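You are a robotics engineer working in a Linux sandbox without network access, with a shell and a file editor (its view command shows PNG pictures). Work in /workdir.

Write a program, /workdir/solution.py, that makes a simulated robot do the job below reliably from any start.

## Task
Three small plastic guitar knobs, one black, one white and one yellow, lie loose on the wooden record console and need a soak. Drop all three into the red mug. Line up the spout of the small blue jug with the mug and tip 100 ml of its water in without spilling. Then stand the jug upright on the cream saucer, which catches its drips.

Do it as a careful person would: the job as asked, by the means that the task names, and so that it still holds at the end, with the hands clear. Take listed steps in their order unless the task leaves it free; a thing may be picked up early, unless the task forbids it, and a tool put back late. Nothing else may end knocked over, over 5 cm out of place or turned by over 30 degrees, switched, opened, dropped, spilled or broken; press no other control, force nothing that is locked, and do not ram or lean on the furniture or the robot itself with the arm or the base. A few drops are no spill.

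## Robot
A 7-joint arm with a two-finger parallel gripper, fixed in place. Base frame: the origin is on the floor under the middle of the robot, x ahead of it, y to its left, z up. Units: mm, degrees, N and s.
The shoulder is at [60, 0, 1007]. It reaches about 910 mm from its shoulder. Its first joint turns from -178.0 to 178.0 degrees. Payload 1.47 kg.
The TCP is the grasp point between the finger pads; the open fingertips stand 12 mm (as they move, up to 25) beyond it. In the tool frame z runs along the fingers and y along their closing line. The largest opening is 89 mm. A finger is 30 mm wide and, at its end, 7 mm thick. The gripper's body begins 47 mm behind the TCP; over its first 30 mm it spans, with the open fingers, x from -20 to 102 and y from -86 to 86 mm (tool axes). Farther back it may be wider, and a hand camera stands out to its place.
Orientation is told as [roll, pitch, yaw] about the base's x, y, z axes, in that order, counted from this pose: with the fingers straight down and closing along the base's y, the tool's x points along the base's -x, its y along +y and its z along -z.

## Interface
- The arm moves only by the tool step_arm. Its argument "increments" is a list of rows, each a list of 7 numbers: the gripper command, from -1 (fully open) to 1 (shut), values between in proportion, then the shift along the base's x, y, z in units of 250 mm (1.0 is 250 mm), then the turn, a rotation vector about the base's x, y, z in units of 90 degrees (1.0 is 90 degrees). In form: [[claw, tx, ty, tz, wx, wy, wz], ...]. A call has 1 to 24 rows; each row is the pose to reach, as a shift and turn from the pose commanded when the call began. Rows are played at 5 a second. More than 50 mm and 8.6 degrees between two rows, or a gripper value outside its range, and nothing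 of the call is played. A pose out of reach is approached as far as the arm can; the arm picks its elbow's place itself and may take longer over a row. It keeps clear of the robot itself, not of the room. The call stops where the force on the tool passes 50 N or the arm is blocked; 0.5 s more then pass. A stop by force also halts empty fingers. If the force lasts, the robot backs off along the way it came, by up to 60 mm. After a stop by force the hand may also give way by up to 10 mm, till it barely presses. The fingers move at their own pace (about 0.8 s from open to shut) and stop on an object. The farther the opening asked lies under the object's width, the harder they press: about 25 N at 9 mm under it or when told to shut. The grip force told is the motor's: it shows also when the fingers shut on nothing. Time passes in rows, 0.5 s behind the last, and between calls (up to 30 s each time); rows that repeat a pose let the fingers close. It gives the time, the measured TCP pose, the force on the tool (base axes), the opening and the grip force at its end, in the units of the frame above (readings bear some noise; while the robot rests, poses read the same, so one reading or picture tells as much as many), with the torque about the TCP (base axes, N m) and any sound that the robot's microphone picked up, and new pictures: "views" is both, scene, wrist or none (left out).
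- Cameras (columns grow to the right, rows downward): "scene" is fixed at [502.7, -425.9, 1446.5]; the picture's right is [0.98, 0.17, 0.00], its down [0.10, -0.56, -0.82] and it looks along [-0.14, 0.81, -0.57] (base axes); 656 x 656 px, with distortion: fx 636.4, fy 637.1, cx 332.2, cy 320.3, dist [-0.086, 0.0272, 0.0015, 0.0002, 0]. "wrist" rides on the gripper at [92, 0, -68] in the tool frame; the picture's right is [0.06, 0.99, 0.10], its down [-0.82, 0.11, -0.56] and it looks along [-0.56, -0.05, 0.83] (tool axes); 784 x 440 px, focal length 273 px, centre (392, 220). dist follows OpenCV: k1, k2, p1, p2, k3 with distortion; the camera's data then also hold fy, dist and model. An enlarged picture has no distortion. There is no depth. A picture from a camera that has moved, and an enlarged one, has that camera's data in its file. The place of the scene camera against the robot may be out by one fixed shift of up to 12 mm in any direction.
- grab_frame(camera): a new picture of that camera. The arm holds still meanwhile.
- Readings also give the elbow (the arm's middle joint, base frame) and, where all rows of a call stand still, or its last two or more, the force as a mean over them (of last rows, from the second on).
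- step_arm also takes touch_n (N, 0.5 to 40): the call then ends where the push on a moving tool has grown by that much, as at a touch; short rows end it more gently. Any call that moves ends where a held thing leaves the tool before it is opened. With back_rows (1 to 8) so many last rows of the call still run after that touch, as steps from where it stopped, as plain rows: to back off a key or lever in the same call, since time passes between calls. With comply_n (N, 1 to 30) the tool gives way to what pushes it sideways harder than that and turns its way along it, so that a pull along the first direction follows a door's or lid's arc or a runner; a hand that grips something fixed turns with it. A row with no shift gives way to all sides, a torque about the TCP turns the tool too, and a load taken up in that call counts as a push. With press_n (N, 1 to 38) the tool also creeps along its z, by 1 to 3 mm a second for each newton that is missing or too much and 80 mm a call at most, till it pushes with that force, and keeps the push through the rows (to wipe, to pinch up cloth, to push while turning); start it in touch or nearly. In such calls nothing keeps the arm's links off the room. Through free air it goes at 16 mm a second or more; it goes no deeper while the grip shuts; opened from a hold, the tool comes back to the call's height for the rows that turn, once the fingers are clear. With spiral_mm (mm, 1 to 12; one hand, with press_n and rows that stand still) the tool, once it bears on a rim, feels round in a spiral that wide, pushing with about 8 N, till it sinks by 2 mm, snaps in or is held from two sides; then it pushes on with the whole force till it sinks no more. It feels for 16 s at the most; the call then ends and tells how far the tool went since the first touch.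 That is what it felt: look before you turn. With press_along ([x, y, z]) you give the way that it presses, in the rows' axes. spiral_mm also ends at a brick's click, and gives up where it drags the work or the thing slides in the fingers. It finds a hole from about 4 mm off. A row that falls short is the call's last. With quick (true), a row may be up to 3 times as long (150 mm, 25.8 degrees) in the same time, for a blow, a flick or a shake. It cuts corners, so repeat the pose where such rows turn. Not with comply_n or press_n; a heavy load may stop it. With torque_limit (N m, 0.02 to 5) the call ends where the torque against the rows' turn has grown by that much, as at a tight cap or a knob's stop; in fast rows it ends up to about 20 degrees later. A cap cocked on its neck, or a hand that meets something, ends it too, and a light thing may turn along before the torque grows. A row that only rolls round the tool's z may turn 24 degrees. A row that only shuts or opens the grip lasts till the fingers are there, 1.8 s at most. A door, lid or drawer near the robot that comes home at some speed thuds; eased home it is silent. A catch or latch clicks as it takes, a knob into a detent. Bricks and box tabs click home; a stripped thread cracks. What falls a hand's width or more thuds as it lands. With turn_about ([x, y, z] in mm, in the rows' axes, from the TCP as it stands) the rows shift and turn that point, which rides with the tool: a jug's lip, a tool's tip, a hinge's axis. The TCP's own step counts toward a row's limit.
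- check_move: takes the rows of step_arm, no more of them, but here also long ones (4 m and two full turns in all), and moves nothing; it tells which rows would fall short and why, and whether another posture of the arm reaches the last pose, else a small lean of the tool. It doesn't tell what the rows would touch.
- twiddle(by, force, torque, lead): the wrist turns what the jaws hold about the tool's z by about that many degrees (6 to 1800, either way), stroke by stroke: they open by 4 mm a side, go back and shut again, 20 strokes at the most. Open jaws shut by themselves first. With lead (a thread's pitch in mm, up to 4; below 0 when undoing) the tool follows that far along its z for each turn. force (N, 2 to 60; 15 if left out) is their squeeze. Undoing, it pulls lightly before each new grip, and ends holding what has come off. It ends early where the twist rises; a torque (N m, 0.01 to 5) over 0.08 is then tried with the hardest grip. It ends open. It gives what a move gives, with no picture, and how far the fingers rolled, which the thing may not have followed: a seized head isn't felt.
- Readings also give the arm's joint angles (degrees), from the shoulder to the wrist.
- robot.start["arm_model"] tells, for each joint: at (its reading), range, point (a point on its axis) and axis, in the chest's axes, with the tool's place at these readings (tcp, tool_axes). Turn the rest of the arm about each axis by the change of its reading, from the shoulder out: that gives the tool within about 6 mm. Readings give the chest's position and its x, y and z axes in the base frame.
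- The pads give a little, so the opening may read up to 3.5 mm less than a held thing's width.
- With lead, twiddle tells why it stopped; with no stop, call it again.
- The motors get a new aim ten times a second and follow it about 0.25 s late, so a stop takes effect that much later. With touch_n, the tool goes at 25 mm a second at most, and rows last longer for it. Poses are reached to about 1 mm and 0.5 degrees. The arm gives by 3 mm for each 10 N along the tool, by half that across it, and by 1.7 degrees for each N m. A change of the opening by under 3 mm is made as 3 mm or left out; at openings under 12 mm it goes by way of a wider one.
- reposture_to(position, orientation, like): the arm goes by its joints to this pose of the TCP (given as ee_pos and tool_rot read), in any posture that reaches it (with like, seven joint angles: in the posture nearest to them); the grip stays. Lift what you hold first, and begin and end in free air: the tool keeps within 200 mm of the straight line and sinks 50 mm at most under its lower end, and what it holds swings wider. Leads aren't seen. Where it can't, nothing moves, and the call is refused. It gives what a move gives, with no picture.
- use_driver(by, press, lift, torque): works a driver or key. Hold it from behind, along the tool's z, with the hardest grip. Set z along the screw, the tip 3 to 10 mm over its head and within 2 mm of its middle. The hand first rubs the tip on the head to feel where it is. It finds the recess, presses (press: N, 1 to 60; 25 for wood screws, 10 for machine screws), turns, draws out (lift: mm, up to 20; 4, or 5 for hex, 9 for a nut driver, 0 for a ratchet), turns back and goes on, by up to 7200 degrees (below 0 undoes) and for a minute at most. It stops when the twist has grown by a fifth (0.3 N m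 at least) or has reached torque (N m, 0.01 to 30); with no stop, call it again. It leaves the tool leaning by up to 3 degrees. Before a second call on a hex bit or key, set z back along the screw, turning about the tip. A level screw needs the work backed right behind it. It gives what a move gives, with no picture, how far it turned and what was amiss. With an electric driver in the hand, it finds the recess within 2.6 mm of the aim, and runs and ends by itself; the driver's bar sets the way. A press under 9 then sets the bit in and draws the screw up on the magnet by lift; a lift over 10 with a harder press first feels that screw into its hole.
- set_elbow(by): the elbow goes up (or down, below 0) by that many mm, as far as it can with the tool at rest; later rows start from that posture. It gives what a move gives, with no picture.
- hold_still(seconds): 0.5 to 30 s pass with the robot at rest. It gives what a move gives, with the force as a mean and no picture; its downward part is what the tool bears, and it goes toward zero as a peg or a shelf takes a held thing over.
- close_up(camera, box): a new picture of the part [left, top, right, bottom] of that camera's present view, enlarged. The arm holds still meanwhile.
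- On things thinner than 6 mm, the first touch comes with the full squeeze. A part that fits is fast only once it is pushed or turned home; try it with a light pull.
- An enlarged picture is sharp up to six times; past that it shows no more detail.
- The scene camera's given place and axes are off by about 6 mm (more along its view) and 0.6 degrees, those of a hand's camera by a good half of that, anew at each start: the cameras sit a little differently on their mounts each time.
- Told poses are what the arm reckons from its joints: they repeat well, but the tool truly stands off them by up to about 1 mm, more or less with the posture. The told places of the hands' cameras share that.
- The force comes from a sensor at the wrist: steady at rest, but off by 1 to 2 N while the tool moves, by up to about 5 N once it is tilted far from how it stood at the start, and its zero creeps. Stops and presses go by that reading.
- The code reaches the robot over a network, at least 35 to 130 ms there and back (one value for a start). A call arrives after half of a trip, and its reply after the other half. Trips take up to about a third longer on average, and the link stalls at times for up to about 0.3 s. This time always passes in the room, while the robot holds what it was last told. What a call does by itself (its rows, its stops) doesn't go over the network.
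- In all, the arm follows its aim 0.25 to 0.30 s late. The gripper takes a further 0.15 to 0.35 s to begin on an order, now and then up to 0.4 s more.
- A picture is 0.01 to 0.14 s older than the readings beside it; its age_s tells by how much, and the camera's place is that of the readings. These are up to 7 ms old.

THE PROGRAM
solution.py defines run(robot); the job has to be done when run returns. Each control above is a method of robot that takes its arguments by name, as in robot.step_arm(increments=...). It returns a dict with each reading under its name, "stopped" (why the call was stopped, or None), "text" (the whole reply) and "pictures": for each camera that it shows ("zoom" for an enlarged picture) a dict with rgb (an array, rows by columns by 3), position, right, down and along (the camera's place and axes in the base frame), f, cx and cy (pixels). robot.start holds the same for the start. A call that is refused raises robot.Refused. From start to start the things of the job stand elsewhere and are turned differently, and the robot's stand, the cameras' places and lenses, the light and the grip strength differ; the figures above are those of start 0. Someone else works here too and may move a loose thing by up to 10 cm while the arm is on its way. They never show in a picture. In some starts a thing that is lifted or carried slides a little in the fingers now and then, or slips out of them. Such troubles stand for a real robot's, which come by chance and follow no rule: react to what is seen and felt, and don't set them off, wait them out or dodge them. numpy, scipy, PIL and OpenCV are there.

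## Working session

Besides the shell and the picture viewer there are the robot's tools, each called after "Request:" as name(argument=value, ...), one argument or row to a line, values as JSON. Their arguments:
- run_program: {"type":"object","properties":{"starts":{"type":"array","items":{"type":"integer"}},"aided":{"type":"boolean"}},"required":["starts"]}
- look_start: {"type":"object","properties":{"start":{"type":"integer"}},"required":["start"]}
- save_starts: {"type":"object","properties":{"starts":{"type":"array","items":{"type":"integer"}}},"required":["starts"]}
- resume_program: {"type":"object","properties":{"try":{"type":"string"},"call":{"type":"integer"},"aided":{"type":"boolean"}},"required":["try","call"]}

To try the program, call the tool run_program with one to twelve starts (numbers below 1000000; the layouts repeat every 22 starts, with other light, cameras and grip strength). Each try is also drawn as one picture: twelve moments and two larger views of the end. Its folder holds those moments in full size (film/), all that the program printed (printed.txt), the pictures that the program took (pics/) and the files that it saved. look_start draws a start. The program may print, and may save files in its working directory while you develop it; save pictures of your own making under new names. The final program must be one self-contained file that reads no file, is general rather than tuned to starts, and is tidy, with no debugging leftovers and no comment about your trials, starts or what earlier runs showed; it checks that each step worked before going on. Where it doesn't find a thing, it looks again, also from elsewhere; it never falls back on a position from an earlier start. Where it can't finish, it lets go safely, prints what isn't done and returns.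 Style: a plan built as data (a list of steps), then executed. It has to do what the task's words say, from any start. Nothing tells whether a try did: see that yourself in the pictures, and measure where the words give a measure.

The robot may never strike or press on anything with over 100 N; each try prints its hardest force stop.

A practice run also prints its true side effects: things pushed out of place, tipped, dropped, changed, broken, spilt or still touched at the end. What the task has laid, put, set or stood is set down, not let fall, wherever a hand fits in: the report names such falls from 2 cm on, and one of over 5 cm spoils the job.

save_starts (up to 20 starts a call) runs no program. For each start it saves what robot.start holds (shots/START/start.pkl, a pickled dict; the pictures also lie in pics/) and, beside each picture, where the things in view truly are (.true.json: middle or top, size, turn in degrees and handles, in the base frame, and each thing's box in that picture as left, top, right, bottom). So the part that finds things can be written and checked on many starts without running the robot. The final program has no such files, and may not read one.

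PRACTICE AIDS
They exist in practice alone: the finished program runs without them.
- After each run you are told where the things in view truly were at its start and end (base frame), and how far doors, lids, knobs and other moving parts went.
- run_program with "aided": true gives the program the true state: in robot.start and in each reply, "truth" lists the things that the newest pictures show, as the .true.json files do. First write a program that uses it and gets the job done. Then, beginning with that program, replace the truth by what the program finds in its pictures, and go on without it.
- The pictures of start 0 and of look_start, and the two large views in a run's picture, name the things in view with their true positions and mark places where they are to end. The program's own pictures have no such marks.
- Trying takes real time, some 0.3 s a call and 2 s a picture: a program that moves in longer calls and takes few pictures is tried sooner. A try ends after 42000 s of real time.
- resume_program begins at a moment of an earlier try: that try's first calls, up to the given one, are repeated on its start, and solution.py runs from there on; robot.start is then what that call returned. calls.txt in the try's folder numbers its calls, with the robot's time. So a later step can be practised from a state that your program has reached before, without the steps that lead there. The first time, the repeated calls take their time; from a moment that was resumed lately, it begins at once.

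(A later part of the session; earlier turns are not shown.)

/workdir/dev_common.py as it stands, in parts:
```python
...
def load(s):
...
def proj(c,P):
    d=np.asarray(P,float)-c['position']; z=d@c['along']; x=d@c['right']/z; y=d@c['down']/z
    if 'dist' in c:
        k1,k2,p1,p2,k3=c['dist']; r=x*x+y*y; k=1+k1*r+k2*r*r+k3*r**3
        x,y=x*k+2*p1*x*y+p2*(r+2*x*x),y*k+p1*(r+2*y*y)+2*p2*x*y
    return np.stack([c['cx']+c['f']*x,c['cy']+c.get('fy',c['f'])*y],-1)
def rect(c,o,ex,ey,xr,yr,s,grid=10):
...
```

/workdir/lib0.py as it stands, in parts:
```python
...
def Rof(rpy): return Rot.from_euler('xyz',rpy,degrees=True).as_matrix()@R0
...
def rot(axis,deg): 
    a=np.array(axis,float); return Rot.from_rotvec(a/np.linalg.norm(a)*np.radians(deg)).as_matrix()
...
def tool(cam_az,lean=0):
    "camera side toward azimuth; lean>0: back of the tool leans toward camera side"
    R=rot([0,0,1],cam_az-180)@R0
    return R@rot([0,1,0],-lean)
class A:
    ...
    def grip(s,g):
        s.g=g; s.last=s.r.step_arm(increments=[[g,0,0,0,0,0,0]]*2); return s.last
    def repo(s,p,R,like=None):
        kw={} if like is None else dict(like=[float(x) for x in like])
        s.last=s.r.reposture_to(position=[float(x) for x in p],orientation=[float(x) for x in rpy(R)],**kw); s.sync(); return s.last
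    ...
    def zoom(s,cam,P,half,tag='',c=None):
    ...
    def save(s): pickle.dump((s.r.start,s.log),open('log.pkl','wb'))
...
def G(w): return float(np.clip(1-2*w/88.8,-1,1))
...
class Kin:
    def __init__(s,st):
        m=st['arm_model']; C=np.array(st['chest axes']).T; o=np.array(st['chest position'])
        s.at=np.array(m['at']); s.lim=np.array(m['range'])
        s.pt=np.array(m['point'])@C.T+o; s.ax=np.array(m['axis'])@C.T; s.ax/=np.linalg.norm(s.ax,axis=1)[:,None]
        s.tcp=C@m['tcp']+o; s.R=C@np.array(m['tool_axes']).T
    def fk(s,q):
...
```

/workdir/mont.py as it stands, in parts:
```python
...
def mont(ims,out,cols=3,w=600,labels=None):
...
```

View /workdir/v/m.jpg

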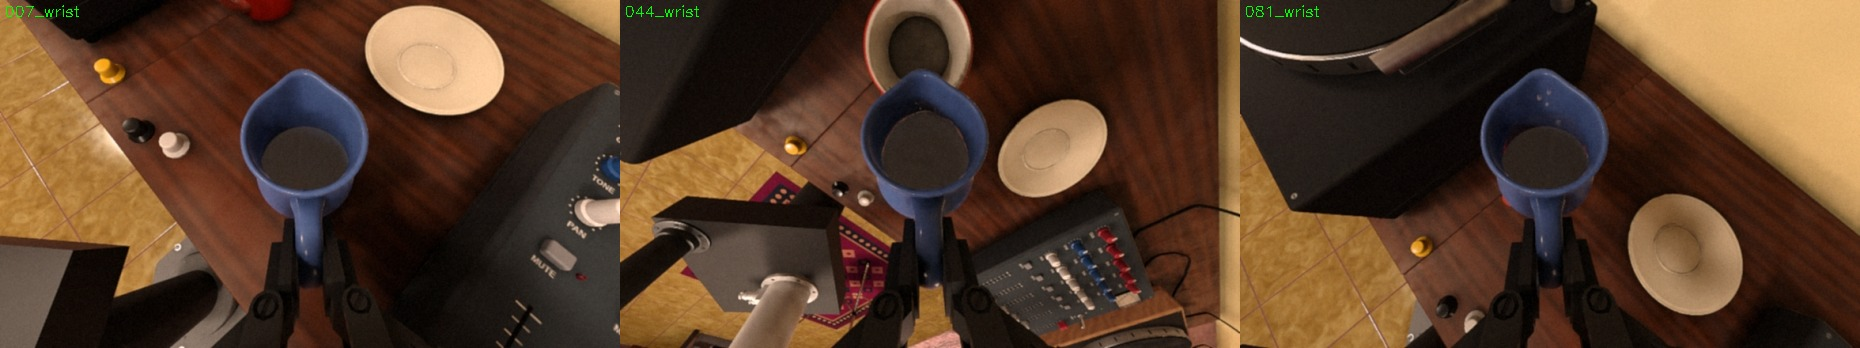

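```bash
cd /workdir
cat >> dev_common.py <<'E'
def frames():
    "console frame (origin xyz, heading of v in deg) for each layout"
    if os.path.exists('/workdir/frames.pkl'): return pickle.load(open('/workdir/frames.pkl','rb'))
    P={}
    for s in range(40):
        st,th=load(s); d=P.setdefault(s%22,{})
        for t in th:
            if t['name'].startswith(('mixer','record washer')): d[t['name']]=np.array(t['centre'][:2])
            if t['name']=='mug': d['z']=t['foot_top_z'][0]
    d=P[0]; o=d['mixer phono fader']; ref={}
    a=np.radians(41.4); v=np.array([np.cos(a),np.sin(a)]); u=np.array([-v[1],v[0]])
    for k,p in d.items():
        if k!='z': ref[k]=complex((p-o)@v,(p-o)@u)
    F={}
    for it in range(4):
        acc={}
        for s,d in P.items():
            ks=[k for k in d if k in ref]
            if len(ks)<(4 if it==0 else 2): continue
            A=np.array([ref[k] for k in ks]); B=np.array([complex(*d[k]) for k in ks])
            r=((B-B.mean())*np.conj(A-A.mean())).sum(); r/=abs(r); t=B.mean()-r*A.mean()
            F[s]=(np.array([t.real,t.imag,d['z']]),np.degrees(np.angle(r)))
            for k,p in d.items():
                if k!='z': acc.setdefault(k,[]).append((complex(*p)-t)/r)
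        ref={k:np.mean(v) for k,v in acc.items()}
    print({k:(round(v.real),round(v.imag)) for k,v in ref.items()})
    pickle.dump(F,open('/workdir/frames.pkl','wb')); return F
E
cat > dev_boxes.py <<'E'
from dev_common import *
from lib0 import *
import itertools,mont
F=frames()
B=[((-80,470),(-700,900),(-1,0)),((-40,270),(-300,45),(0,55)),((-45,330),(452,842),(0,130)),((130,315),(465,495),(130,185)),((270,470),(-600,900),(490,520))]
ims=[]
for s in (4,5,13,15,17,2):
    st,_=load(s); c=st['pictures']['scene']; im=(255*(c['rgb'][:,:,::-1]/255.)**.6).astype(np.uint8).copy(); o,h=F[s%22]; R=rot([0,0,1],h)
    for b in B:
        C=list(itertools.product(*b))
        for p,q in itertools.combinations(C,2):
            if (np.array(p)!=q).sum()==1:
                L=np.linspace(p,q,30)@R.T+o; d=L-c['position']; L=L[d@c['along']>0.75*np.linalg.norm(d,axis=1)]
                if len(L)>1: cv2.polylines(im,[proj(c,L).round().astype(np.int32)],False,(0,255,0))
    ims.append(im)
mont.mont(ims,'v/m.jpg',3,620)
E
python3 dev_boxes.py
```

```text
{'mixer phono fader': (0, 0), 'mixer tape fader': (1, -52), 'mixer phono mute button': (110, 5), 'mixer phono pan knob': (152, 0), 'mixer tape mute button': (110, -47), 'mixer phono tone knob': (196, 1), 'mixer tape pan knob': (152, -52), 'mixer synth fader': (1, -104), 'mixer synth mute button': (111, -99), 'mixer tape tone knob': (196, -51), 'record washer felt lips': (157, 480), 'record washer suction arm': (214, 481), 'record washer vacuum switch': (-55, 645), 'record washer platter': (146, 665), 'record washer pump button': (-42, 715), 'record washer': (146, 645), 'mixer drums fader': (1, -156), 'mixer mic fader': (1, -208), 'record washer motor switch': (-55, 785), 'record washer plug': (453, 648), 'mixer phono gain knob': (240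, 1), 'mixer drums mute button': (111, -150), 'mixer synth pan knob': (153, -104)}
```

View /workdir/v/m.jpg

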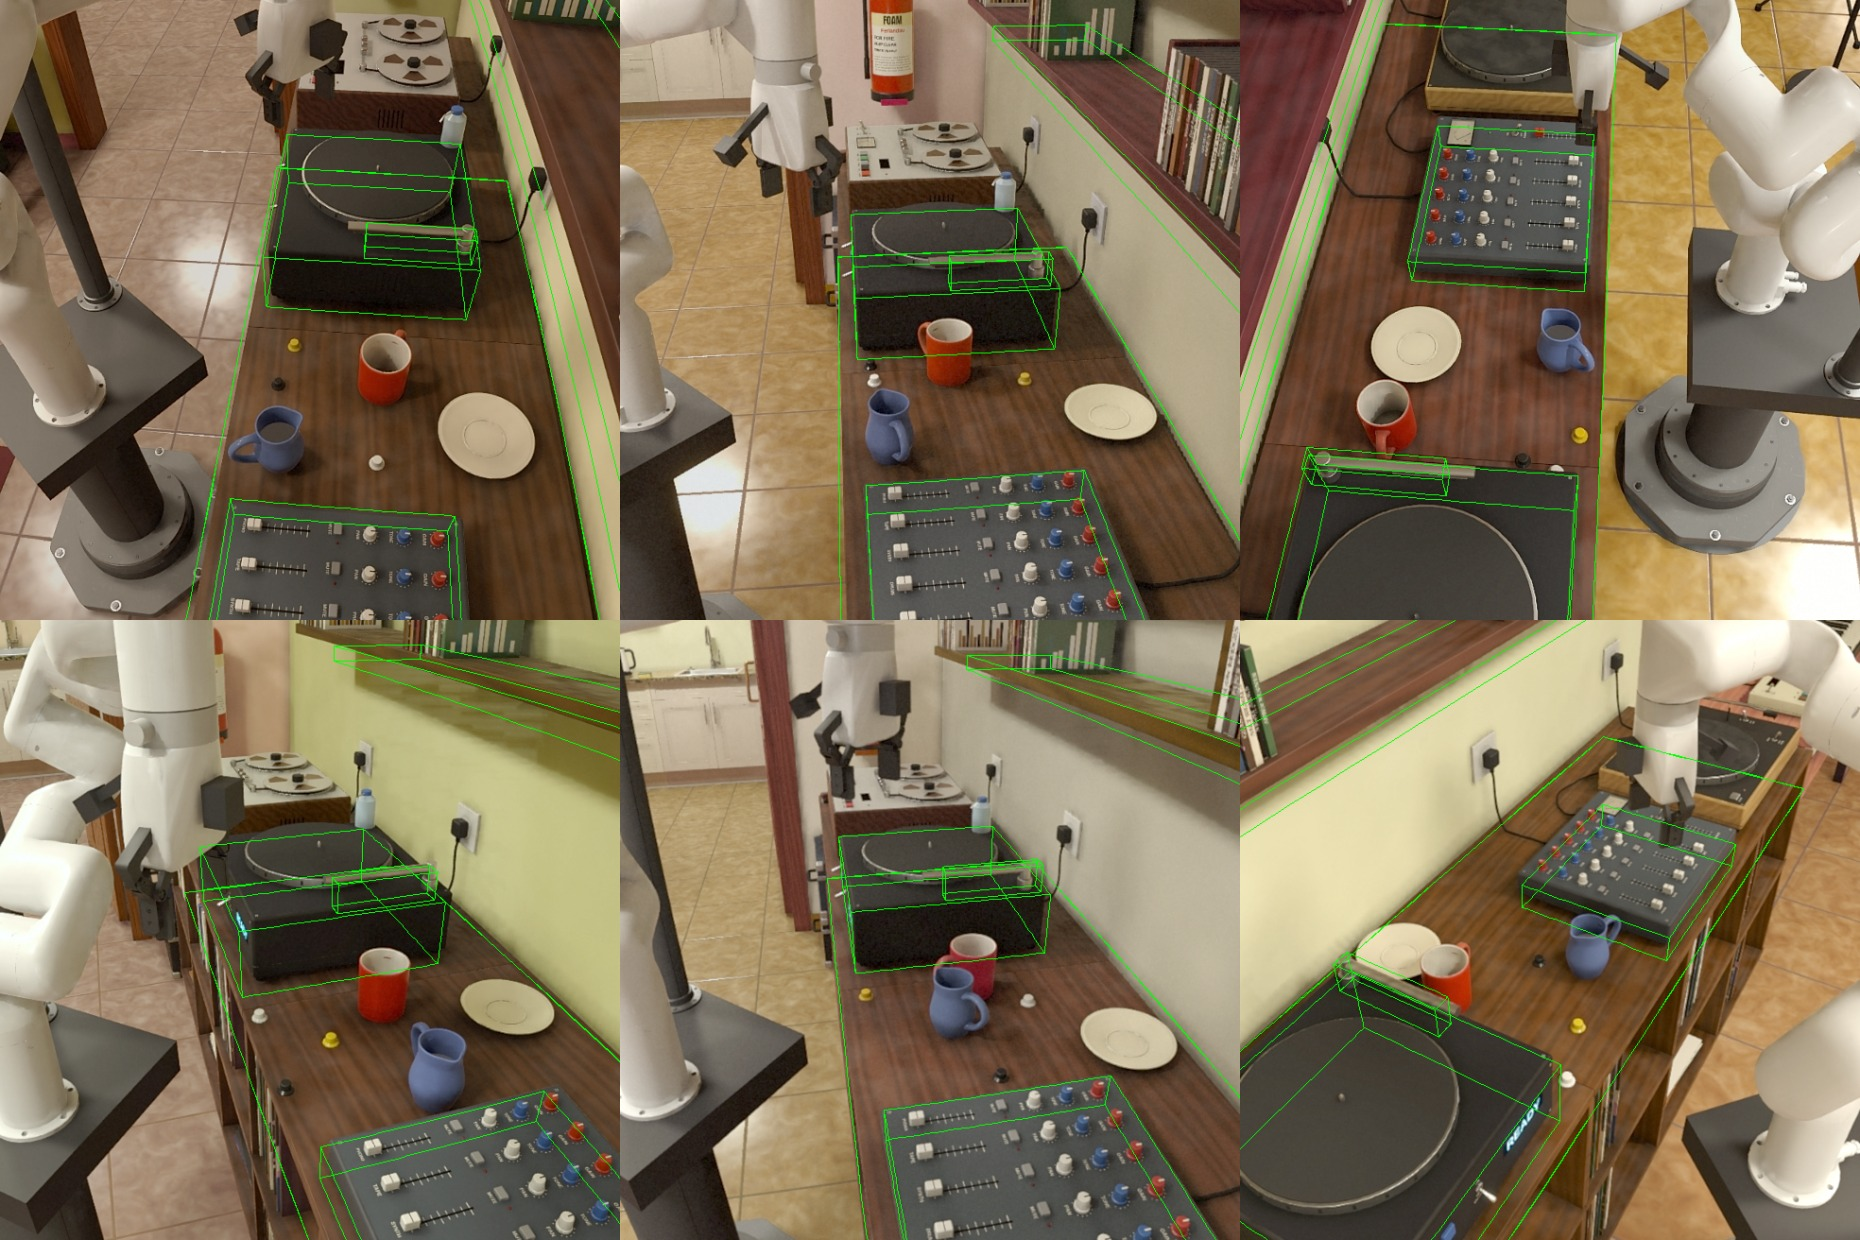

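```bash
cd /workdir; mkdir -p src
cat > src/10_geometry.py <<'E'


# ---------------------------------------------------------------- geometry

UP = np.array([0.0, 0.0, 1.0])
FINGERS_DOWN = np.diag([-1.0, 1.0, -1.0])


class Trouble(Exception):
    """A step can't be finished."""


def wrap(degrees):
    return (degrees + 180.0) % 360.0 - 180.0


def azimuth(vector):
    return np.degrees(np.arctan2(vector[..., 1], vector[..., 0]))


def heading(degrees):
    angle = np.radians(degrees)
    return np.stack([np.cos(angle), np.sin(angle), 0.0 * angle], -1)


def length(vectors):
    return np.linalg.norm(vectors, axis=-1)


def pose(position=(0, 0, 0), axes=np.eye(3)):
    result = np.eye(4)
    result[:3, :3], result[:3, 3] = axes, position
    return result


def turn(x=0.0, y=0.0, z=0.0):
    return pose(axes=Rotation.from_rotvec([x, y, z], degrees=True).as_matrix())


def apply(poses, points):
    """Points (n, 3) or one point, given in the frame of each pose, in the outer frame."""
    points = np.asarray(points, float)
    moved = np.atleast_2d(points) @ np.swapaxes(poses[..., :3, :3], -1, -2) + poses[..., None, :3, 3]
    return moved[..., 0, :] if points.ndim == 1 else moved


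def angle_between(first, second):
    trace = (first[..., :3, :3] * second[..., :3, :3]).sum((-1, -2))
    return np.degrees(np.arccos(np.clip((trace - 1) / 2, -1, 1)))


def hand_turn(camera_side, pitch=0.0, roll=0.0):
    """Fingers down with the camera toward an azimuth; a pitch over 0 leans the hand that way."""
    return turn(z=camera_side - 180) @ pose(axes=FINGERS_DOWN) @ turn(x=roll, y=-pitch)


def blend(first, second, count):
    """Poses at even steps from just after the first to the second."""
    share = np.arange(1, count + 1)[:, None] / count
    twist = Rotation.from_matrix(second[:3, :3] @ first[:3, :3].T).as_rotvec()
    result = np.tile(np.eye(4), (count, 1, 1))
    result[:, :3, :3] = Rotation.from_rotvec(share * twist).as_matrix() @ first[:3, :3]
    result[:, :3, 3] = first[:3, 3] + share * (second[:3, 3] - first[:3, 3])
    return result


def densify(poses, mm, degrees):
    """The way from the first pose through the others, in steps no larger than given."""
    legs = []
    for first, second in zip(poses[:-1], poses[1:]):
        steps = max(length(second[:3, 3] - first[:3, 3]) / mm, angle_between(first, second) / degrees)
        legs.append(blend(first, second, max(1, int(np.ceil(steps - 1e-3)))))
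    return np.concatenate(legs)


def circle(radius, height, count=72):
    return radius * heading(np.arange(count) * 360.0 / count) + height * UP
E
cat > src/20_kinematics.py <<'E'


# ---------------------------------------------------------------- the arm's model

class Kinematics:
    """Forward and inverse kinematics, for many postures at once."""

    def __init__(self, start):
        model = start["arm_model"]
        chest = pose(start["chest position"], np.transpose(start["chest axes"]))
        self.zero = np.array(model["at"])
        self.low, self.high = np.transpose(model["range"])
        self.points = apply(chest, model["point"])
        axes = np.array(model["axis"]) @ chest[:3, :3].T
        self.axes = axes / length(axes)[:, None]
        self.skews = np.array([np.cross(np.eye(3), axis) for axis in self.axes])
        tool = chest @ pose(model["tcp"], np.transpose(model["tool_axes"]))
        self.tool = pose(tool[:3, 3], Rotation.from_matrix(tool[:3, :3]).as_matrix())
        self.shoulder = self.points[0]

    def forward(self, joints):
        """The tool's poses, and a point and the axis of each joint."""
        angles = np.radians(joints - self.zero)[..., None, None]
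        spins = np.eye(3) + np.sin(angles) * self.skews + (1 - np.cos(angles)) * (self.skews @ self.skews)
        links = np.diff(np.vstack([self.points, self.tool[:3, 3]]), axis=0)
        points, axes = np.empty((2,) + joints.shape + (3,))
        spin, point = np.eye(3), self.shoulder
        for i in range(7):
            points[..., i, :], axes[..., i, :] = point, spin @ self.axes[i]
            spin = spin @ spins[..., i, :, :]
            point = point + spin @ links[i]
        tools = np.tile(np.eye(4), joints.shape[:-1] + (1, 1))
        tools[..., :3, :3], tools[..., :3, 3] = spin @ self.tool[:3, :3], point
        return tools, points, axes

    def solve(self, joints, goals, rounds):
        """Reaches each goal with the least joint motion, as the arm itself does."""
        for step in range(rounds + 1):
            tools, points, axes = self.forward(joints)
            shift = (goals[..., :3, 3] - tools[:, :3, 3]) / 400
            twist = Rotation.from_matrix(goals[..., :3, :3] @ tools[:, :3, :3].swapaxes(1, 2)).as_rotvec()
            error = np.hstack([shift, twist])
            if step == rounds:
                return joints, length(error) < 0.005
            rates = np.concatenate([np.cross(axes, tools[:, None, :3, 3] - points) / 400, axes], 2)
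            damping = (1e-4 + 0.05 * length(error) ** 2)[:, None, None] * np.eye(6)
            change = rates @ np.linalg.solve(rates.swapaxes(1, 2) @ rates + damping, error[..., None])
            joints = np.clip(joints + np.clip(np.degrees(change[..., 0]), -25, 25), self.low, self.high)

    def postures(self, goals, swivels=(0, -35, 35)):
        """Elbow-up postures that reach the goals, and the index of the goal of each."""
        index = np.repeat(np.arange(len(goals)), len(swivels))
        swivel = np.tile(swivels, len(goals))
        goals = goals[index]
        facing = azimuth(apply(goals, (0, 0, -200)) - self.shoulder)
        joints = np.tile([0.0, 5.0, 0.0, 110.0, 0.0, 65.0, 0.0], (len(goals), 1))
        joints[:, 0], joints[:, 2] = facing - swivel, swivel
        joints[:, 6] = np.clip(wrap(facing - azimuth(goals[:, :3, 1]) - 90), -150, 150)
        joints, reached = self.solve(joints, goals, 16)
        return joints[reached], index[reached]

    def trace(self, joints, paths):
        """The postures along each path (paths, steps, 4, 4), and which paths stay in reach."""
        joints = np.broadcast_to(joints, (len(paths), 7))
        history, fine = [], np.ones(len(paths), bool)
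        for step in range(paths.shape[1]):
            joints, reached = self.solve(joints, paths[:, step], 3)
            history.append(joints)
            fine &= reached
        return np.stack(history, 1), fine

    def slack(self, joints):
        """Degrees left to the nearest joint limit, stretched or folded elbow, or straight wrist."""
        to_limit = np.minimum(joints - self.low, self.high - joints).min(-1)
        return np.minimum.reduce([to_limit, joints[..., 3] - 36, 170 - joints[..., 3], joints[..., 5] - 4])
E
cat > src/00_head.py <<'E'
"""Drops three guitar knobs into the mug, pours 100 ml from the jug over them and stands the jug on the saucer.

Lengths are in mm, angles in degrees and volumes in ml. A pose is a 4 x 4 matrix.
"""
import itertools

import cv2
import numpy as np
from scipy import ndimage
from scipy.optimize import least_squares
from scipy.spatial.transform import Rotation
E
cat src/00* src/10* src/20* lib0.py > solution.py; cat >> solution.py <<'E'
def run(robot):
    a=A(robot); k=Kinematics(robot.start)
    c=robot.start['pictures']['scene']
    try:
        P=np.array([400,350,1130.]); d=P-c['position']; d/=length(d)
        s=np.cross(UP,d); s/=length(s); z=np.cross(s,d)
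        for x,w in ((s,16),(d,16),(d,42),(-s,89),(-d,89)):
            R=np.stack([x,np.cross(z,x),z],1); T=pose(P+z*130,R)
            q,i=k.postures(T[None]); print(q.round())
            q=q[np.argmax(k.slack(q))]
            a.grip(G(w)); t=a.last['time_s']; r=a.repo(T[:3,3],R,like=q); print(q.round(1),r['joint angles'],r['time_s']-t)
            r2=a.zoom('scene',P,200); a.log[-1]=(r,r2)
        for p in ([450,300,860],[-250,480,860]):
            T=pose(p)@hand_turn(azimuth(np.array(p)-[60,0,0])); q,i=k.postures(T[None]); q=q[0]
        T=pose([86,620,860])@hand_turn(90); q,i=k.postures(T[None])
        try: r=a.repo(T[:3,3],T[:3,:3],like=q[0]); print(r['text'])
        except robot.Refused as e: print('refused',e)
    finally: a.save()
E
```

```text
(no output)
```

Request:
run_program(
  starts=[7],
)

```text
start 7: the program ran to its end; ended at 21 s after 16 calls; force stops 1, the hardest at 54 N; side effects: washer wand was changed; washer platter is still touched; washer wand is still touched; picture: runs/010_start7/film.png
truly, at the start (base frame, mm): guitar knob middle [206.0, 336.0, 768.0], turned -68.0 degrees; mug middle [299.0, 522.0, 808.0], turned -119.0 degrees; guitar knob middle [246.0, 323.0, 768.0], turned 27.0 degrees; guitar knob middle [153.0, 404.0, 768.0], turned 158.0 degrees; milk jug middle [382.0, 277.0, 810.0], turned -83.0 degrees; saucer middle [508.0, 445.0, 770.0], turned 148.0 degrees; record washer vacuum switch middle [-47.0, 550.0, 826.0], turned to -0.0 degrees (shut 0.0, open 50.0); record washer felt lips middle [216.0, 599.0, 923.0], slid to -0.0 (shut 0.0, open 4.0); record washer pump button middle [-91.0, 606.0, 833.0], slid to -0.0 (shut 0.0, open 3.0); record washer platter middle [71.0, 714.0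, 903.0], turned to -0.0 degrees (shut 0.0, open 360.0); record washer suction arm middle [254.0, 641.0, 930.0], turned to 0.0 degrees (shut 0.0, open 50.0); record washer motor switch middle [-152.0, 643.0, 826.0], turned to -0.0 degrees (shut 0.0, open 50.0); record washer middle [86.0, 701.0, 866.0], turned -42.0 degrees
truly, at the end (base frame, mm): guitar knob middle [206.0, 336.0, 768.0], turned -68.0 degrees; mug middle [299.0, 522.0, 808.0], turned -119.0 degrees; guitar knob middle [246.0, 323.0, 768.0], turned 27.0 degrees; guitar knob middle [153.0, 404.0, 768.0], turned 158.0 degrees; milk jug middle [382.0, 277.0, 810.0], turned -83.0 degrees; saucer middle [508.0, 445.0, 770.0], turned 148.0 degrees; record washer felt lips middle [186.0, 637.0, 923.0], slid to -0.0 (shut 0.0, open 4.0); record washer suction arm middle [236.0, 664.0, 930.0], turned to 20.0 degrees (shut 0.0, open 50.0); record washer middle [86.0, 701.0, 866.0], turned -42.0 degrees; record washer platter middle [71.0, 714.0, 903.0], turned to 0.2 degrees (shut 0.0, open 360.0); record washer vacuum switch middle [-47.0, 550.0, 826.0], turned to -0.0 degrees (shut 0.0, open 50.0); record washer pump button middle [-91.0, 606.0, 833.0], slid to -0.0 (shut 0.0, open 3.0); record washer cord middle [262.0, 899.0, 808.0]; record washer plug middle [289.0, 931.0, 930.0], turned -42.0 degrees; record washer motor switch middle [-152.0, 643.0, 826.0], turned to -0.0 degrees (shut 0.0, open 50.0)
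truly, parts that move: record washer vacuum switch turns from 0 (shut) to 50 (open) degrees: -0 at the start, -0 to -0 on the way, -0 at the end; record washer felt lips slides from 0 (shut) to 4 (open) mm: -0 at the start, -0 to -0 on the way, -0 at the end; record washer pump button slides from 0 (shut) to 3 (open) mm: -0 at the start, -0 to -0 on the way, -0 at the end; record washer platter turns from 0 (shut) to 360 (open) degrees: -0 at the start, -0 to 0.2 on the way, 0.2 at the end; record washer suction arm turns from 0 (shut) to 50 (open) degrees: 0 at the start, 0 to 20 on the way, 20 at the end; record washer motor switch turns from 0 (shut) to 50 (open) degrees: -0 at the start, -0 to -0 on the way, -0 at the end; mixer phono mute button slides from 0 (shut) to 3 (open) mm: -0 at the start, -0 to -0 on the way, -0 at the end; mixer phono pan knob turns from 0 (shut) to 270 (open) degrees: 135 at the start, 135 to 135 on the way, 135 at the end
[[  53.    6.   -1.  104.  -32.   84. -153.]
 [  87.    8.  -36.  104.  -28.   82. -156.]
 [  20.    8.   35.  103.  -36.   86. -150.]]
[  20.3    7.8   34.6  103.4  -36.1   85.9 -150.2] [21.2, 8.0, 33.7, 103.2, -36.0, 86.1, -150.2] 2.4000000000000004
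[[ 54.   6.  -1. 104. -32.  84. -63.]
 [ 87.   8. -37. 104. -28.  81. -66.]
 [ 21.   8.  34. 103. -36.  86. -60.]]
[ 20.5   7.8  34.4 103.4 -36.1  85.9 -60.2] [25.4, 7.3, 29.1, 103.6, -35.3, 85.3, -60.5] 2.6000000000000005
[[ 54.   6.  -1. 104. -32.  84. -63.]
 [ 87.   8. -37. 104. -28.  81. -66.]
 [ 21.   8.  34. 103. -36.  86. -60.]]
[ 20.5   7.8  34.4 103.4 -36.1  85.9 -60.2] [25.3, 7.3, 29.1, 103.7, -35.2, 85.3, -60.5] 0.7999999999999989
[[ 54.   6.  -1. 104. -32.  84.  27.]
 [ 87.   8. -37. 104. -28.  81.  24.]
 [ 21.   8.  34. 103. -36.  86.  30.]]
[ 20.5   7.8  34.4 103.4 -36.1  85.9  29.8] [23.7, 7.4, 30.8, 103.6, -35.5, 85.4, 29.4] 2.5999999999999996
[[ 54.   6.  -1. 104. -32.  84. 117.]
 [ 87.   8. -37. 104. -28.  81. 114.]
 [ 21.   8.  34. 103. -36.  86. 120.]]
[ 87.4   7.9 -37.2 104.3 -28.3  81.5 114.1] [84.9, 7.6, -34.5, 104.3, -28.8, 81.7, 114.6] 2.3999999999999986
time_s: 20.8
ee_pos: [213.2, 571.0, 912.9]
tool_rot: [9.4, 3.1, -125.5]
contact_force: [3.0, -3.7, 0.2]
ft_torque: [0.05, -0.01, 0.02]
width: 88.0
gripper_force: 0.1
joint angles: [83.9, 26.9, -6.7, 90.4, -7.6, 64.1, 27.1]
elbow: [85.0, 177.0, 1245.0]
chest position: [-0.1, -0.0, 1006.9]
chest axes: [[1.0, 0.0002, -0.0001], [-0.0002, 1.0, 0.0001], [0.0001, -0.0001, 1.0]]
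stops so far: 1, the hardest at 54 N
stopped: the force on the tool passed its limit at 54 N (the readings are from after the stop); the commanded pose is now the measured one
```

```bash
cd /workdir; cat > dev_hand.py <<'E'
from dev_common import *
from lib0 import *
st,log=pickle.load(open('runs/010_start7/log.pkl','rb'))
ims=[]
for i,(r,r2) in enumerate(log):
    if i==3: continue
    R=Rof(r['tool_rot']); c=dict(r2['pictures']['zoom']); c['rgb']=(255*(c['rgb']/255.)**.55).astype(np.uint8)
    ims.append(rect(c,r['ee_pos'],R[:,0] if i in(0,3) else R[:,1],-R[:,2],(-110,130) if i in (0,3) else (-105,105),(-40,320),2.2,20))
cv2.imwrite('v/m.jpg',np.hstack(ims))
E
python3 dev_hand.py
```

```text
(no output)
```

View /workdir/v/m.jpg

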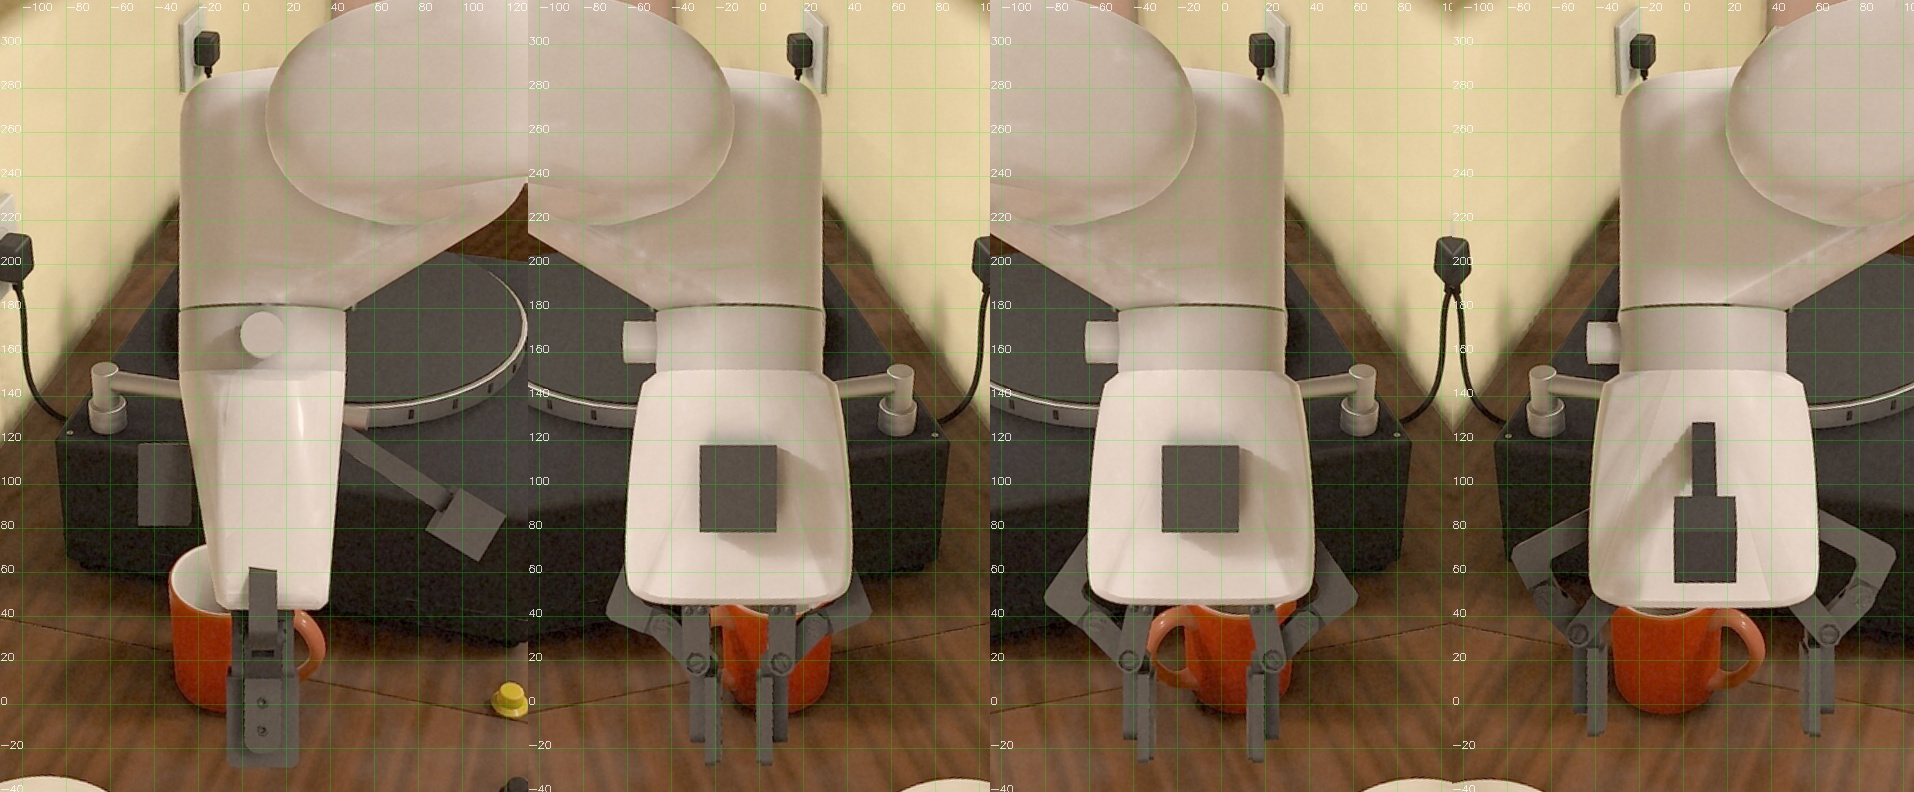

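```bash
cd /workdir; cat > src/30_room.py <<'E'


# ---------------------------------------------------------------- clearance

# The fixed furniture as boxes (low corner, high corner) in the console's frame. Its origin lies on the
# console's top under the mixer's first fader; x points to the wall and y to the record washer.
FURNITURE = np.array([
    [(-37, -335, 0), (275, 42, 57)],          # mixer
    [(-14, -320, 0), (255, 14, 78)],          # its knobs and faders
    [(-60, -900, 0), (340, -345, 170)],       # turntable
    [(-45, 458, 0), (338, 835, 131)],         # record washer
    [(-10, 505, 0), (338, 835, 175)],         # its platter
    [(102, 464, 0), (318, 497, 187)],         # its suction arm
    [(-75, 620, 0), (338, 1400, 230)],        # its switches and bottle, and the tape recorder
    [(472, -2000, -800), (900, 2000, 2000)],  # wall
    [(250, -2000, 490), (900, 2000, 900)],    # shelf and what stands on it
], float)
FRONT_EDGE = -72.0
WORK_AREA = np.array([(FRONT_EDGE, 42.0), (472.0, 458.0)])

MAX_OPENING = 88.8
MUG_RADIUS, MUG_HEIGHT = 39.0, 95.0
SAUCER_RADIUS, SAUCER_HEIGHT = 74.5, 20.0
KNOB_RADIUS, KNOB_HEIGHT = 12.5, 14.0

# Upright cylinders (x, radius, height) round each thing in its own frame. The frame's origin is the middle of
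# the foot; x points to the jug's spout and to the mug's handle.
BULK = {"mug": [(0, MUG_RADIUS, MUG_HEIGHT), (48, 11, 88), (66, 12, 86)],
        "jug": [(0, 38, 100), (-46, 10, 94), (-66, 12, 90)],
        "saucer": [(0, SAUCER_RADIUS, SAUCER_HEIGHT)],
        "knob": [(0, KNOB_RADIUS, 5), (0, 8.5, KNOB_HEIGHT)]}

# Balls (x, y, z, radius): the hand's body and the wrist in the tool frame, and the jug in its own.
HAND_BALLS = [(0, -28, -66, 24), (0, 0, -66, 24), (0, 28, -66, 24), (0, -22, -98, 32), (0, 22, -98, 32),
              (0, -14, -132, 38), (0, 14, -132, 38), (0, -8, -165, 45), (0, 0, -205, 42), (0, 0, -250, 47),
              (-47, 0, -89, 20), (-47, 0, -109, 20), (52, 0, -113, 13), (74, 0, -100, 13)]
JUG_BALLS = np.array([(0, 0, 38, 38), (0, 0, 60, 34), (0, 0, 80, 32), (30, 0, 93, 8), (18, 0, 13, 14),
                      (-18, 0, 13, 14), (0, 18, 13, 14), (0, -18, 13, 14), (-55, 0, 42, 15)], float)


def fingertip_reach(opening):
    """How far the fingertips stand beyond the TCP: they swing forward as they close."""
    return np.sqrt(55.0 ** 2 - (opening / 2 - 8.9) ** 2) - 30.0


def hand_balls(opening, mount):
    tip, inner = fingertip_reach(opening), opening / 2
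    finger = [(x, inner + 3.5, tip - 4, 4.5) for x in (-11, 0, 11)]
    finger += [(x, inner + 7, tip - back, 9) for x in (-7, 7) for back in (17, 32)]
    finger += [(0, inner + 9, -20, 13), (0, inner + 23, -37, 14), (0, 44 + 0.37 * opening, -40 - 0.28 * opening, 12)]
    camera = [(*apply(mount, (0, 0, -16)), 23)]
    return np.vstack([finger, np.multiply(finger, (1, -1, 1, 1)), HAND_BALLS, camera])


def moved_balls(frame, balls):
    return np.column_stack([apply(frame, balls[:, :3]), balls[:, 3]])


class Room:
    """Tells how far the hand and the arm stay from the furniture, the loose things and the robot's column."""

    def __init__(self, kinematics, console, things):
        self.kinematics, self.console = kinematics, console
        self.into_console = np.linalg.inv(console)
        self.cylinders = [(*apply(self.into_console @ frame, (x, 0, height)), radius)
                          for kind, frame in things for x, radius, height in BULK[kind]]
        self.cylinders.append((*apply(self.into_console, kinematics.shoulder + 90 * UP), 95.0))

    def gap(self, centres, radii, top_counts=True):
        local = (centres @ self.into_console[:3, :3].T + self.into_console[:3, 3]).astype(np.float32)
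        x, y, z = (np.ascontiguousarray(local[..., i]) for i in range(3))
        squares = np.where(top_counts, np.maximum(z, 0) ** 2, np.float32(1e8))
        for low, high in FURNITURE.tolist():
            squares = np.minimum(squares, sum((v - np.clip(v, a, b)) ** 2 for v, a, b in zip((x, y, z), low, high)))
        for cx, cy, top, radius in np.array(self.cylinders).tolist():
            aside = np.maximum(np.sqrt((x - cx) ** 2 + (y - cy) ** 2) - radius, 0)
            squares = np.minimum(squares, aside ** 2 + np.maximum(z - top, 0) ** 2)
        return (np.sqrt(squares) - radii).min(-1)

    def hand_gap(self, tools, balls):
        """The fingers' small balls may come down to the console's top."""
        return self.gap(apply(tools, balls[:, :3]), balls[:, 3], balls[:, 3] > 10)

    def arm_gap(self, joints):
        _, points, axes = self.kinematics.forward(joints)
        elbow, wrist, forearm, across = points[..., 3, :], points[..., 5, :], axes[..., 4, :], axes[..., 5, :]
        centres = [wrist, wrist + 50 * across, wrist + 45 * across - 60 * forearm, wrist + 15 * across - 125 * forearm,
                   wrist - 190 * forearm, (wrist - 190 * forearm + elbow) / 2, elbow]
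        return self.gap(np.stack(centres, -2), np.array([56, 56, 58, 62, 66, 100, 110]))
E
cat > dev_feas.py <<'E'
from dev_common import *
import sys,time
for f in ('00_head','10_geometry','20_kinematics','30_room'): exec(open(f'src/{f}.py').read())
F=frames()
def truthposes(s):
    st,th=load(s); o,h=F[s%22]; con=pose(o)@turn(z=h); T={}; kn=[]
    for t in th:
        c=np.array(t['centre']); c[2]=o[2]
        if t['name']=='mug': T['mug']=pose(c-19*heading(t['yaw']))@turn(z=t['yaw'])
        if t['name']=='milk jug': T['jug']=pose(c-20*heading(t['yaw']))@turn(z=t['yaw']+180)
        if t['name']=='saucer': T['saucer']=pose(c)
        if t['name']=='guitar knob': kn.append(c)
    c=st['pictures']['wrist']; tool=pose(st['ee_pos'],Rotation.from_euler('xyz',st['tool_rot'],degrees=True).as_matrix()@FINGERS_DOWN)
    mount=np.linalg.inv(tool)@pose(c['position'],np.stack([c['right'],c['down'],c['along']],1))
    return st,con,T,kn,mount
if __name__=='__main__':
  import mont
  ims=[]
  for s in (13,15,11,2):
    st,con,T,kn,mount=truthposes(s); k=Kinematics(st); c=st['pictures']['scene']; im=c['rgb'][:,:,::-1].copy()
    room=Room(k,con,[]); 
    def draw(C,R,*a):
        for p,r in zip(C,R): cv2.circle(im,tuple(proj(c,p).astype(int)),int(r*c['f']/((p-c['position'])@c['along'])),(0,255,0))
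    room.gap=draw; q=np.array(st['joint angles']); room.arm_gap(q); room.hand_gap(k.forward(q)[0],hand_balls(88,mount)); ims.append(im[:400])
  mont.mont(ims,'v/m.jpg',4,480)
  M=np.array([truthposes(s)[4] for s in range(40)]); print(M[:,:3,3].min(0),M[:,:3,3].max(0),np.sort(np.degrees(np.arctan2(-M[:,0,2],M[:,2,2]))).round())
  for s in range(22):
    st,con,T,kn,mount=truthposes(s); k=Kinematics(st); out=[]
    for L in (-10,0,15,30,45,60,72):
        grip=pose((np.interp(L,[0,20,45,75],[-61,-64,-67,-71]),0,np.interp(L,[0,20,45,75],[76,78,79,69])))@hand_turn(0,-L)
        hb=hand_balls(13,mount); both=np.vstack([hb,moved_balls(np.linalg.inv(grip),JUG_BALLS)])
        def count(paths,room,balls):
            ok=room.hand_gap(paths,balls).min(1)>6; paths=paths[ok]
            if not len(paths): return 0
            q,i=k.postures(paths[:,0],(0,-35,35,-70,70))
            if not len(q): return 0
            H,fine=k.trace(q,paths[i]); fine&=(k.slack(H).min(1)>4)&(room.arm_gap(H).min(1)>8)
            return len(set(i[fine]))
        g=T['jug']@grip
        a=count(np.array([[g,pose((0,0,40))@g,pose((0,0,100))@g]]),Room(k,con,[('mug',T['mug'])]),hb)
        room=Room(k,con,[('mug',T['mug']),('saucer',T['saucer'])])
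        def pp(az,th): return pose(T['mug'][:3,3])@turn(z=az)@pose((-12,0,95+min(60,27/np.tan(np.radians(th))+14)))@turn(y=th)@pose((-38,0,-99))@grip
        b=count(np.array([[pp(az,th) for th in range(30,86,5)] for az in range(0,360,10)]),room,both)
        c=count(np.array([[T['saucer']@turn(z=az)@pose((0,0,z))@grip for z in (50,25,5)] for az in range(0,360,10)]),Room(k,con,[('mug',T['mug'])]),hb)
        out.append(f'{L}:{a}/{b:2d}/{c:2d}')
    print(s,*out)
E
time python3 dev_feas.py
```

```text
[ 84.39327757  -6.7        -67.94306232] [ 96.38922676   5.3        -61.55055284] [26. 27. 27. 27. 27. 27. 27. 28. 28. 28. 28. 28. 28. 29. 29. 29. 30. 30.
 30. 30. 30. 31. 32. 32. 32. 33. 33. 33. 33. 34. 34. 34. 34. 34. 35. 35.
 35. 36. 36. 36.]
0 -10:1/ 0/ 0 0:1/ 0/ 0 15:1/18/10 30:1/14/12 45:0/14/12 60:0/13/ 7 72:0/18/ 1
1 -10:1/ 0/ 4 0:1/ 0/15 15:1/ 2/16 30:1/ 1/16 45:1/ 5/13 60:1/14/ 9 72:0/13/ 5
2 -10:1/ 0/ 0 0:1/ 0/10 15:1/ 9/14 30:1/ 0/13 45:1/ 0/ 7 60:0/ 0/ 3 72:0/ 0/ 2
3 -10:1/ 0/19 0:1/ 0/17 15:1/ 0/17 30:1/ 0/17 45:1/ 0/13 60:1/ 0/ 7 72:1/ 0/ 7
4 -10:1/ 0/28 0:1/ 0/20 15:1/19/18 30:1/14/18 45:1/14/11 60:1/20/ 5 72:1/19/ 3
5 -10:1/ 0/ 0 0:1/ 0/ 0 15:1/15/ 7 30:1/14/10 45:1/14/10 60:0/14/ 9 72:0/13/ 5
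6 -10:1/ 0/36 0:1/ 0/31 15:0/25/22 30:1/25/20 45:1/22/16 60:1/19/ 8 72:1/16/ 5
7 -10:1/ 0/36 0:1/ 0/36 15:1/ 8/24 30:1/ 1/22 45:1/ 3/18 60:1/ 7/ 8 72:1/ 7/ 5
8 -10:1/ 0/ 0 0:1/ 0/12 15:1/17/15 30:1/22/15 45:1/22/11 60:1/19/ 8 72:0/15/ 6
9 -10:1/ 0/36 0:1/ 0/36 15:1/ 6/36 30:1/ 8/28 45:1/ 9/23 60:0/10/10 72:0/ 8/ 4
10 -10:1/ 0/ 0 0:1/ 0/ 0 15:1/10/ 9 30:1/ 2/11 45:1/ 2/ 7 60:0/ 2/ 5 72:0/10/ 5
11 -10:1/ 0/36 0:1/ 0/24 15:1/ 0/20 30:1/ 0/19 45:1/ 0/15 60:1/ 0/10 72:1/ 0/ 6
12 -10:1/ 0/ 0 0:1/ 0/14 15:1/ 3/16 30:1/ 0/16 45:1/ 0/13 60:1/ 0/ 9 72:1/ 0/ 6
13 -10:1/ 0/36 0:1/ 0/36 15:1/ 3/27 30:1/ 0/22 45:1/ 0/17 60:1/ 0/13 72:1/ 0/ 6
14 -10:1/ 0/ 0 0:1/ 0/13 15:1/ 0/15 30:1/ 0/16 45:1/ 0/13 60:0/ 0/ 8 72:0/ 0/ 6
15 -10:1/ 0/ 0 0:1/ 0/10 15:1/17/14 30:1/15/15 45:0/18/10 60:0/20/ 7 72:0/18/ 7
16 -10:1/ 0/36 0:1/ 0/22 15:1/ 1/20 30:0/ 0/18 45:0/ 0/14 60:0/ 0/10 72:0/ 0/ 6
17 -10:1/ 0/ 0 0:1/ 0/14 15:1/18/15 30:1/12/16 45:1/11/14 60:1/11/10 72:0/11/ 3
18 -10:1/ 0/36 0:1/ 0/25 15:1/10/20 30:1/ 3/19 45:1/ 0/10 60:1/ 0/ 8 72:0/ 0/ 5
19 -10:1/ 0/ 7 0:1/ 0/15 15:1/22/16 30:1/22/16 45:1/20/13 60:0/23/ 8 72:0/19/ 4
20 -10:1/ 0/ 0 0:1/ 0/ 0 15:1/ 0/10 30:1/ 0/12 45:0/ 0/12 60:0/ 0/ 8 72:0/ 0/ 3
21 -10:1/ 0/ 0 0:1/ 0/ 5 15:1/11/12 30:1/ 1/14 45:1/ 2/12 60:1/ 8/10 72:0/ 7/ 6
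real	0m7.312s
user	0m7.304s
sys	0m0.148s
```

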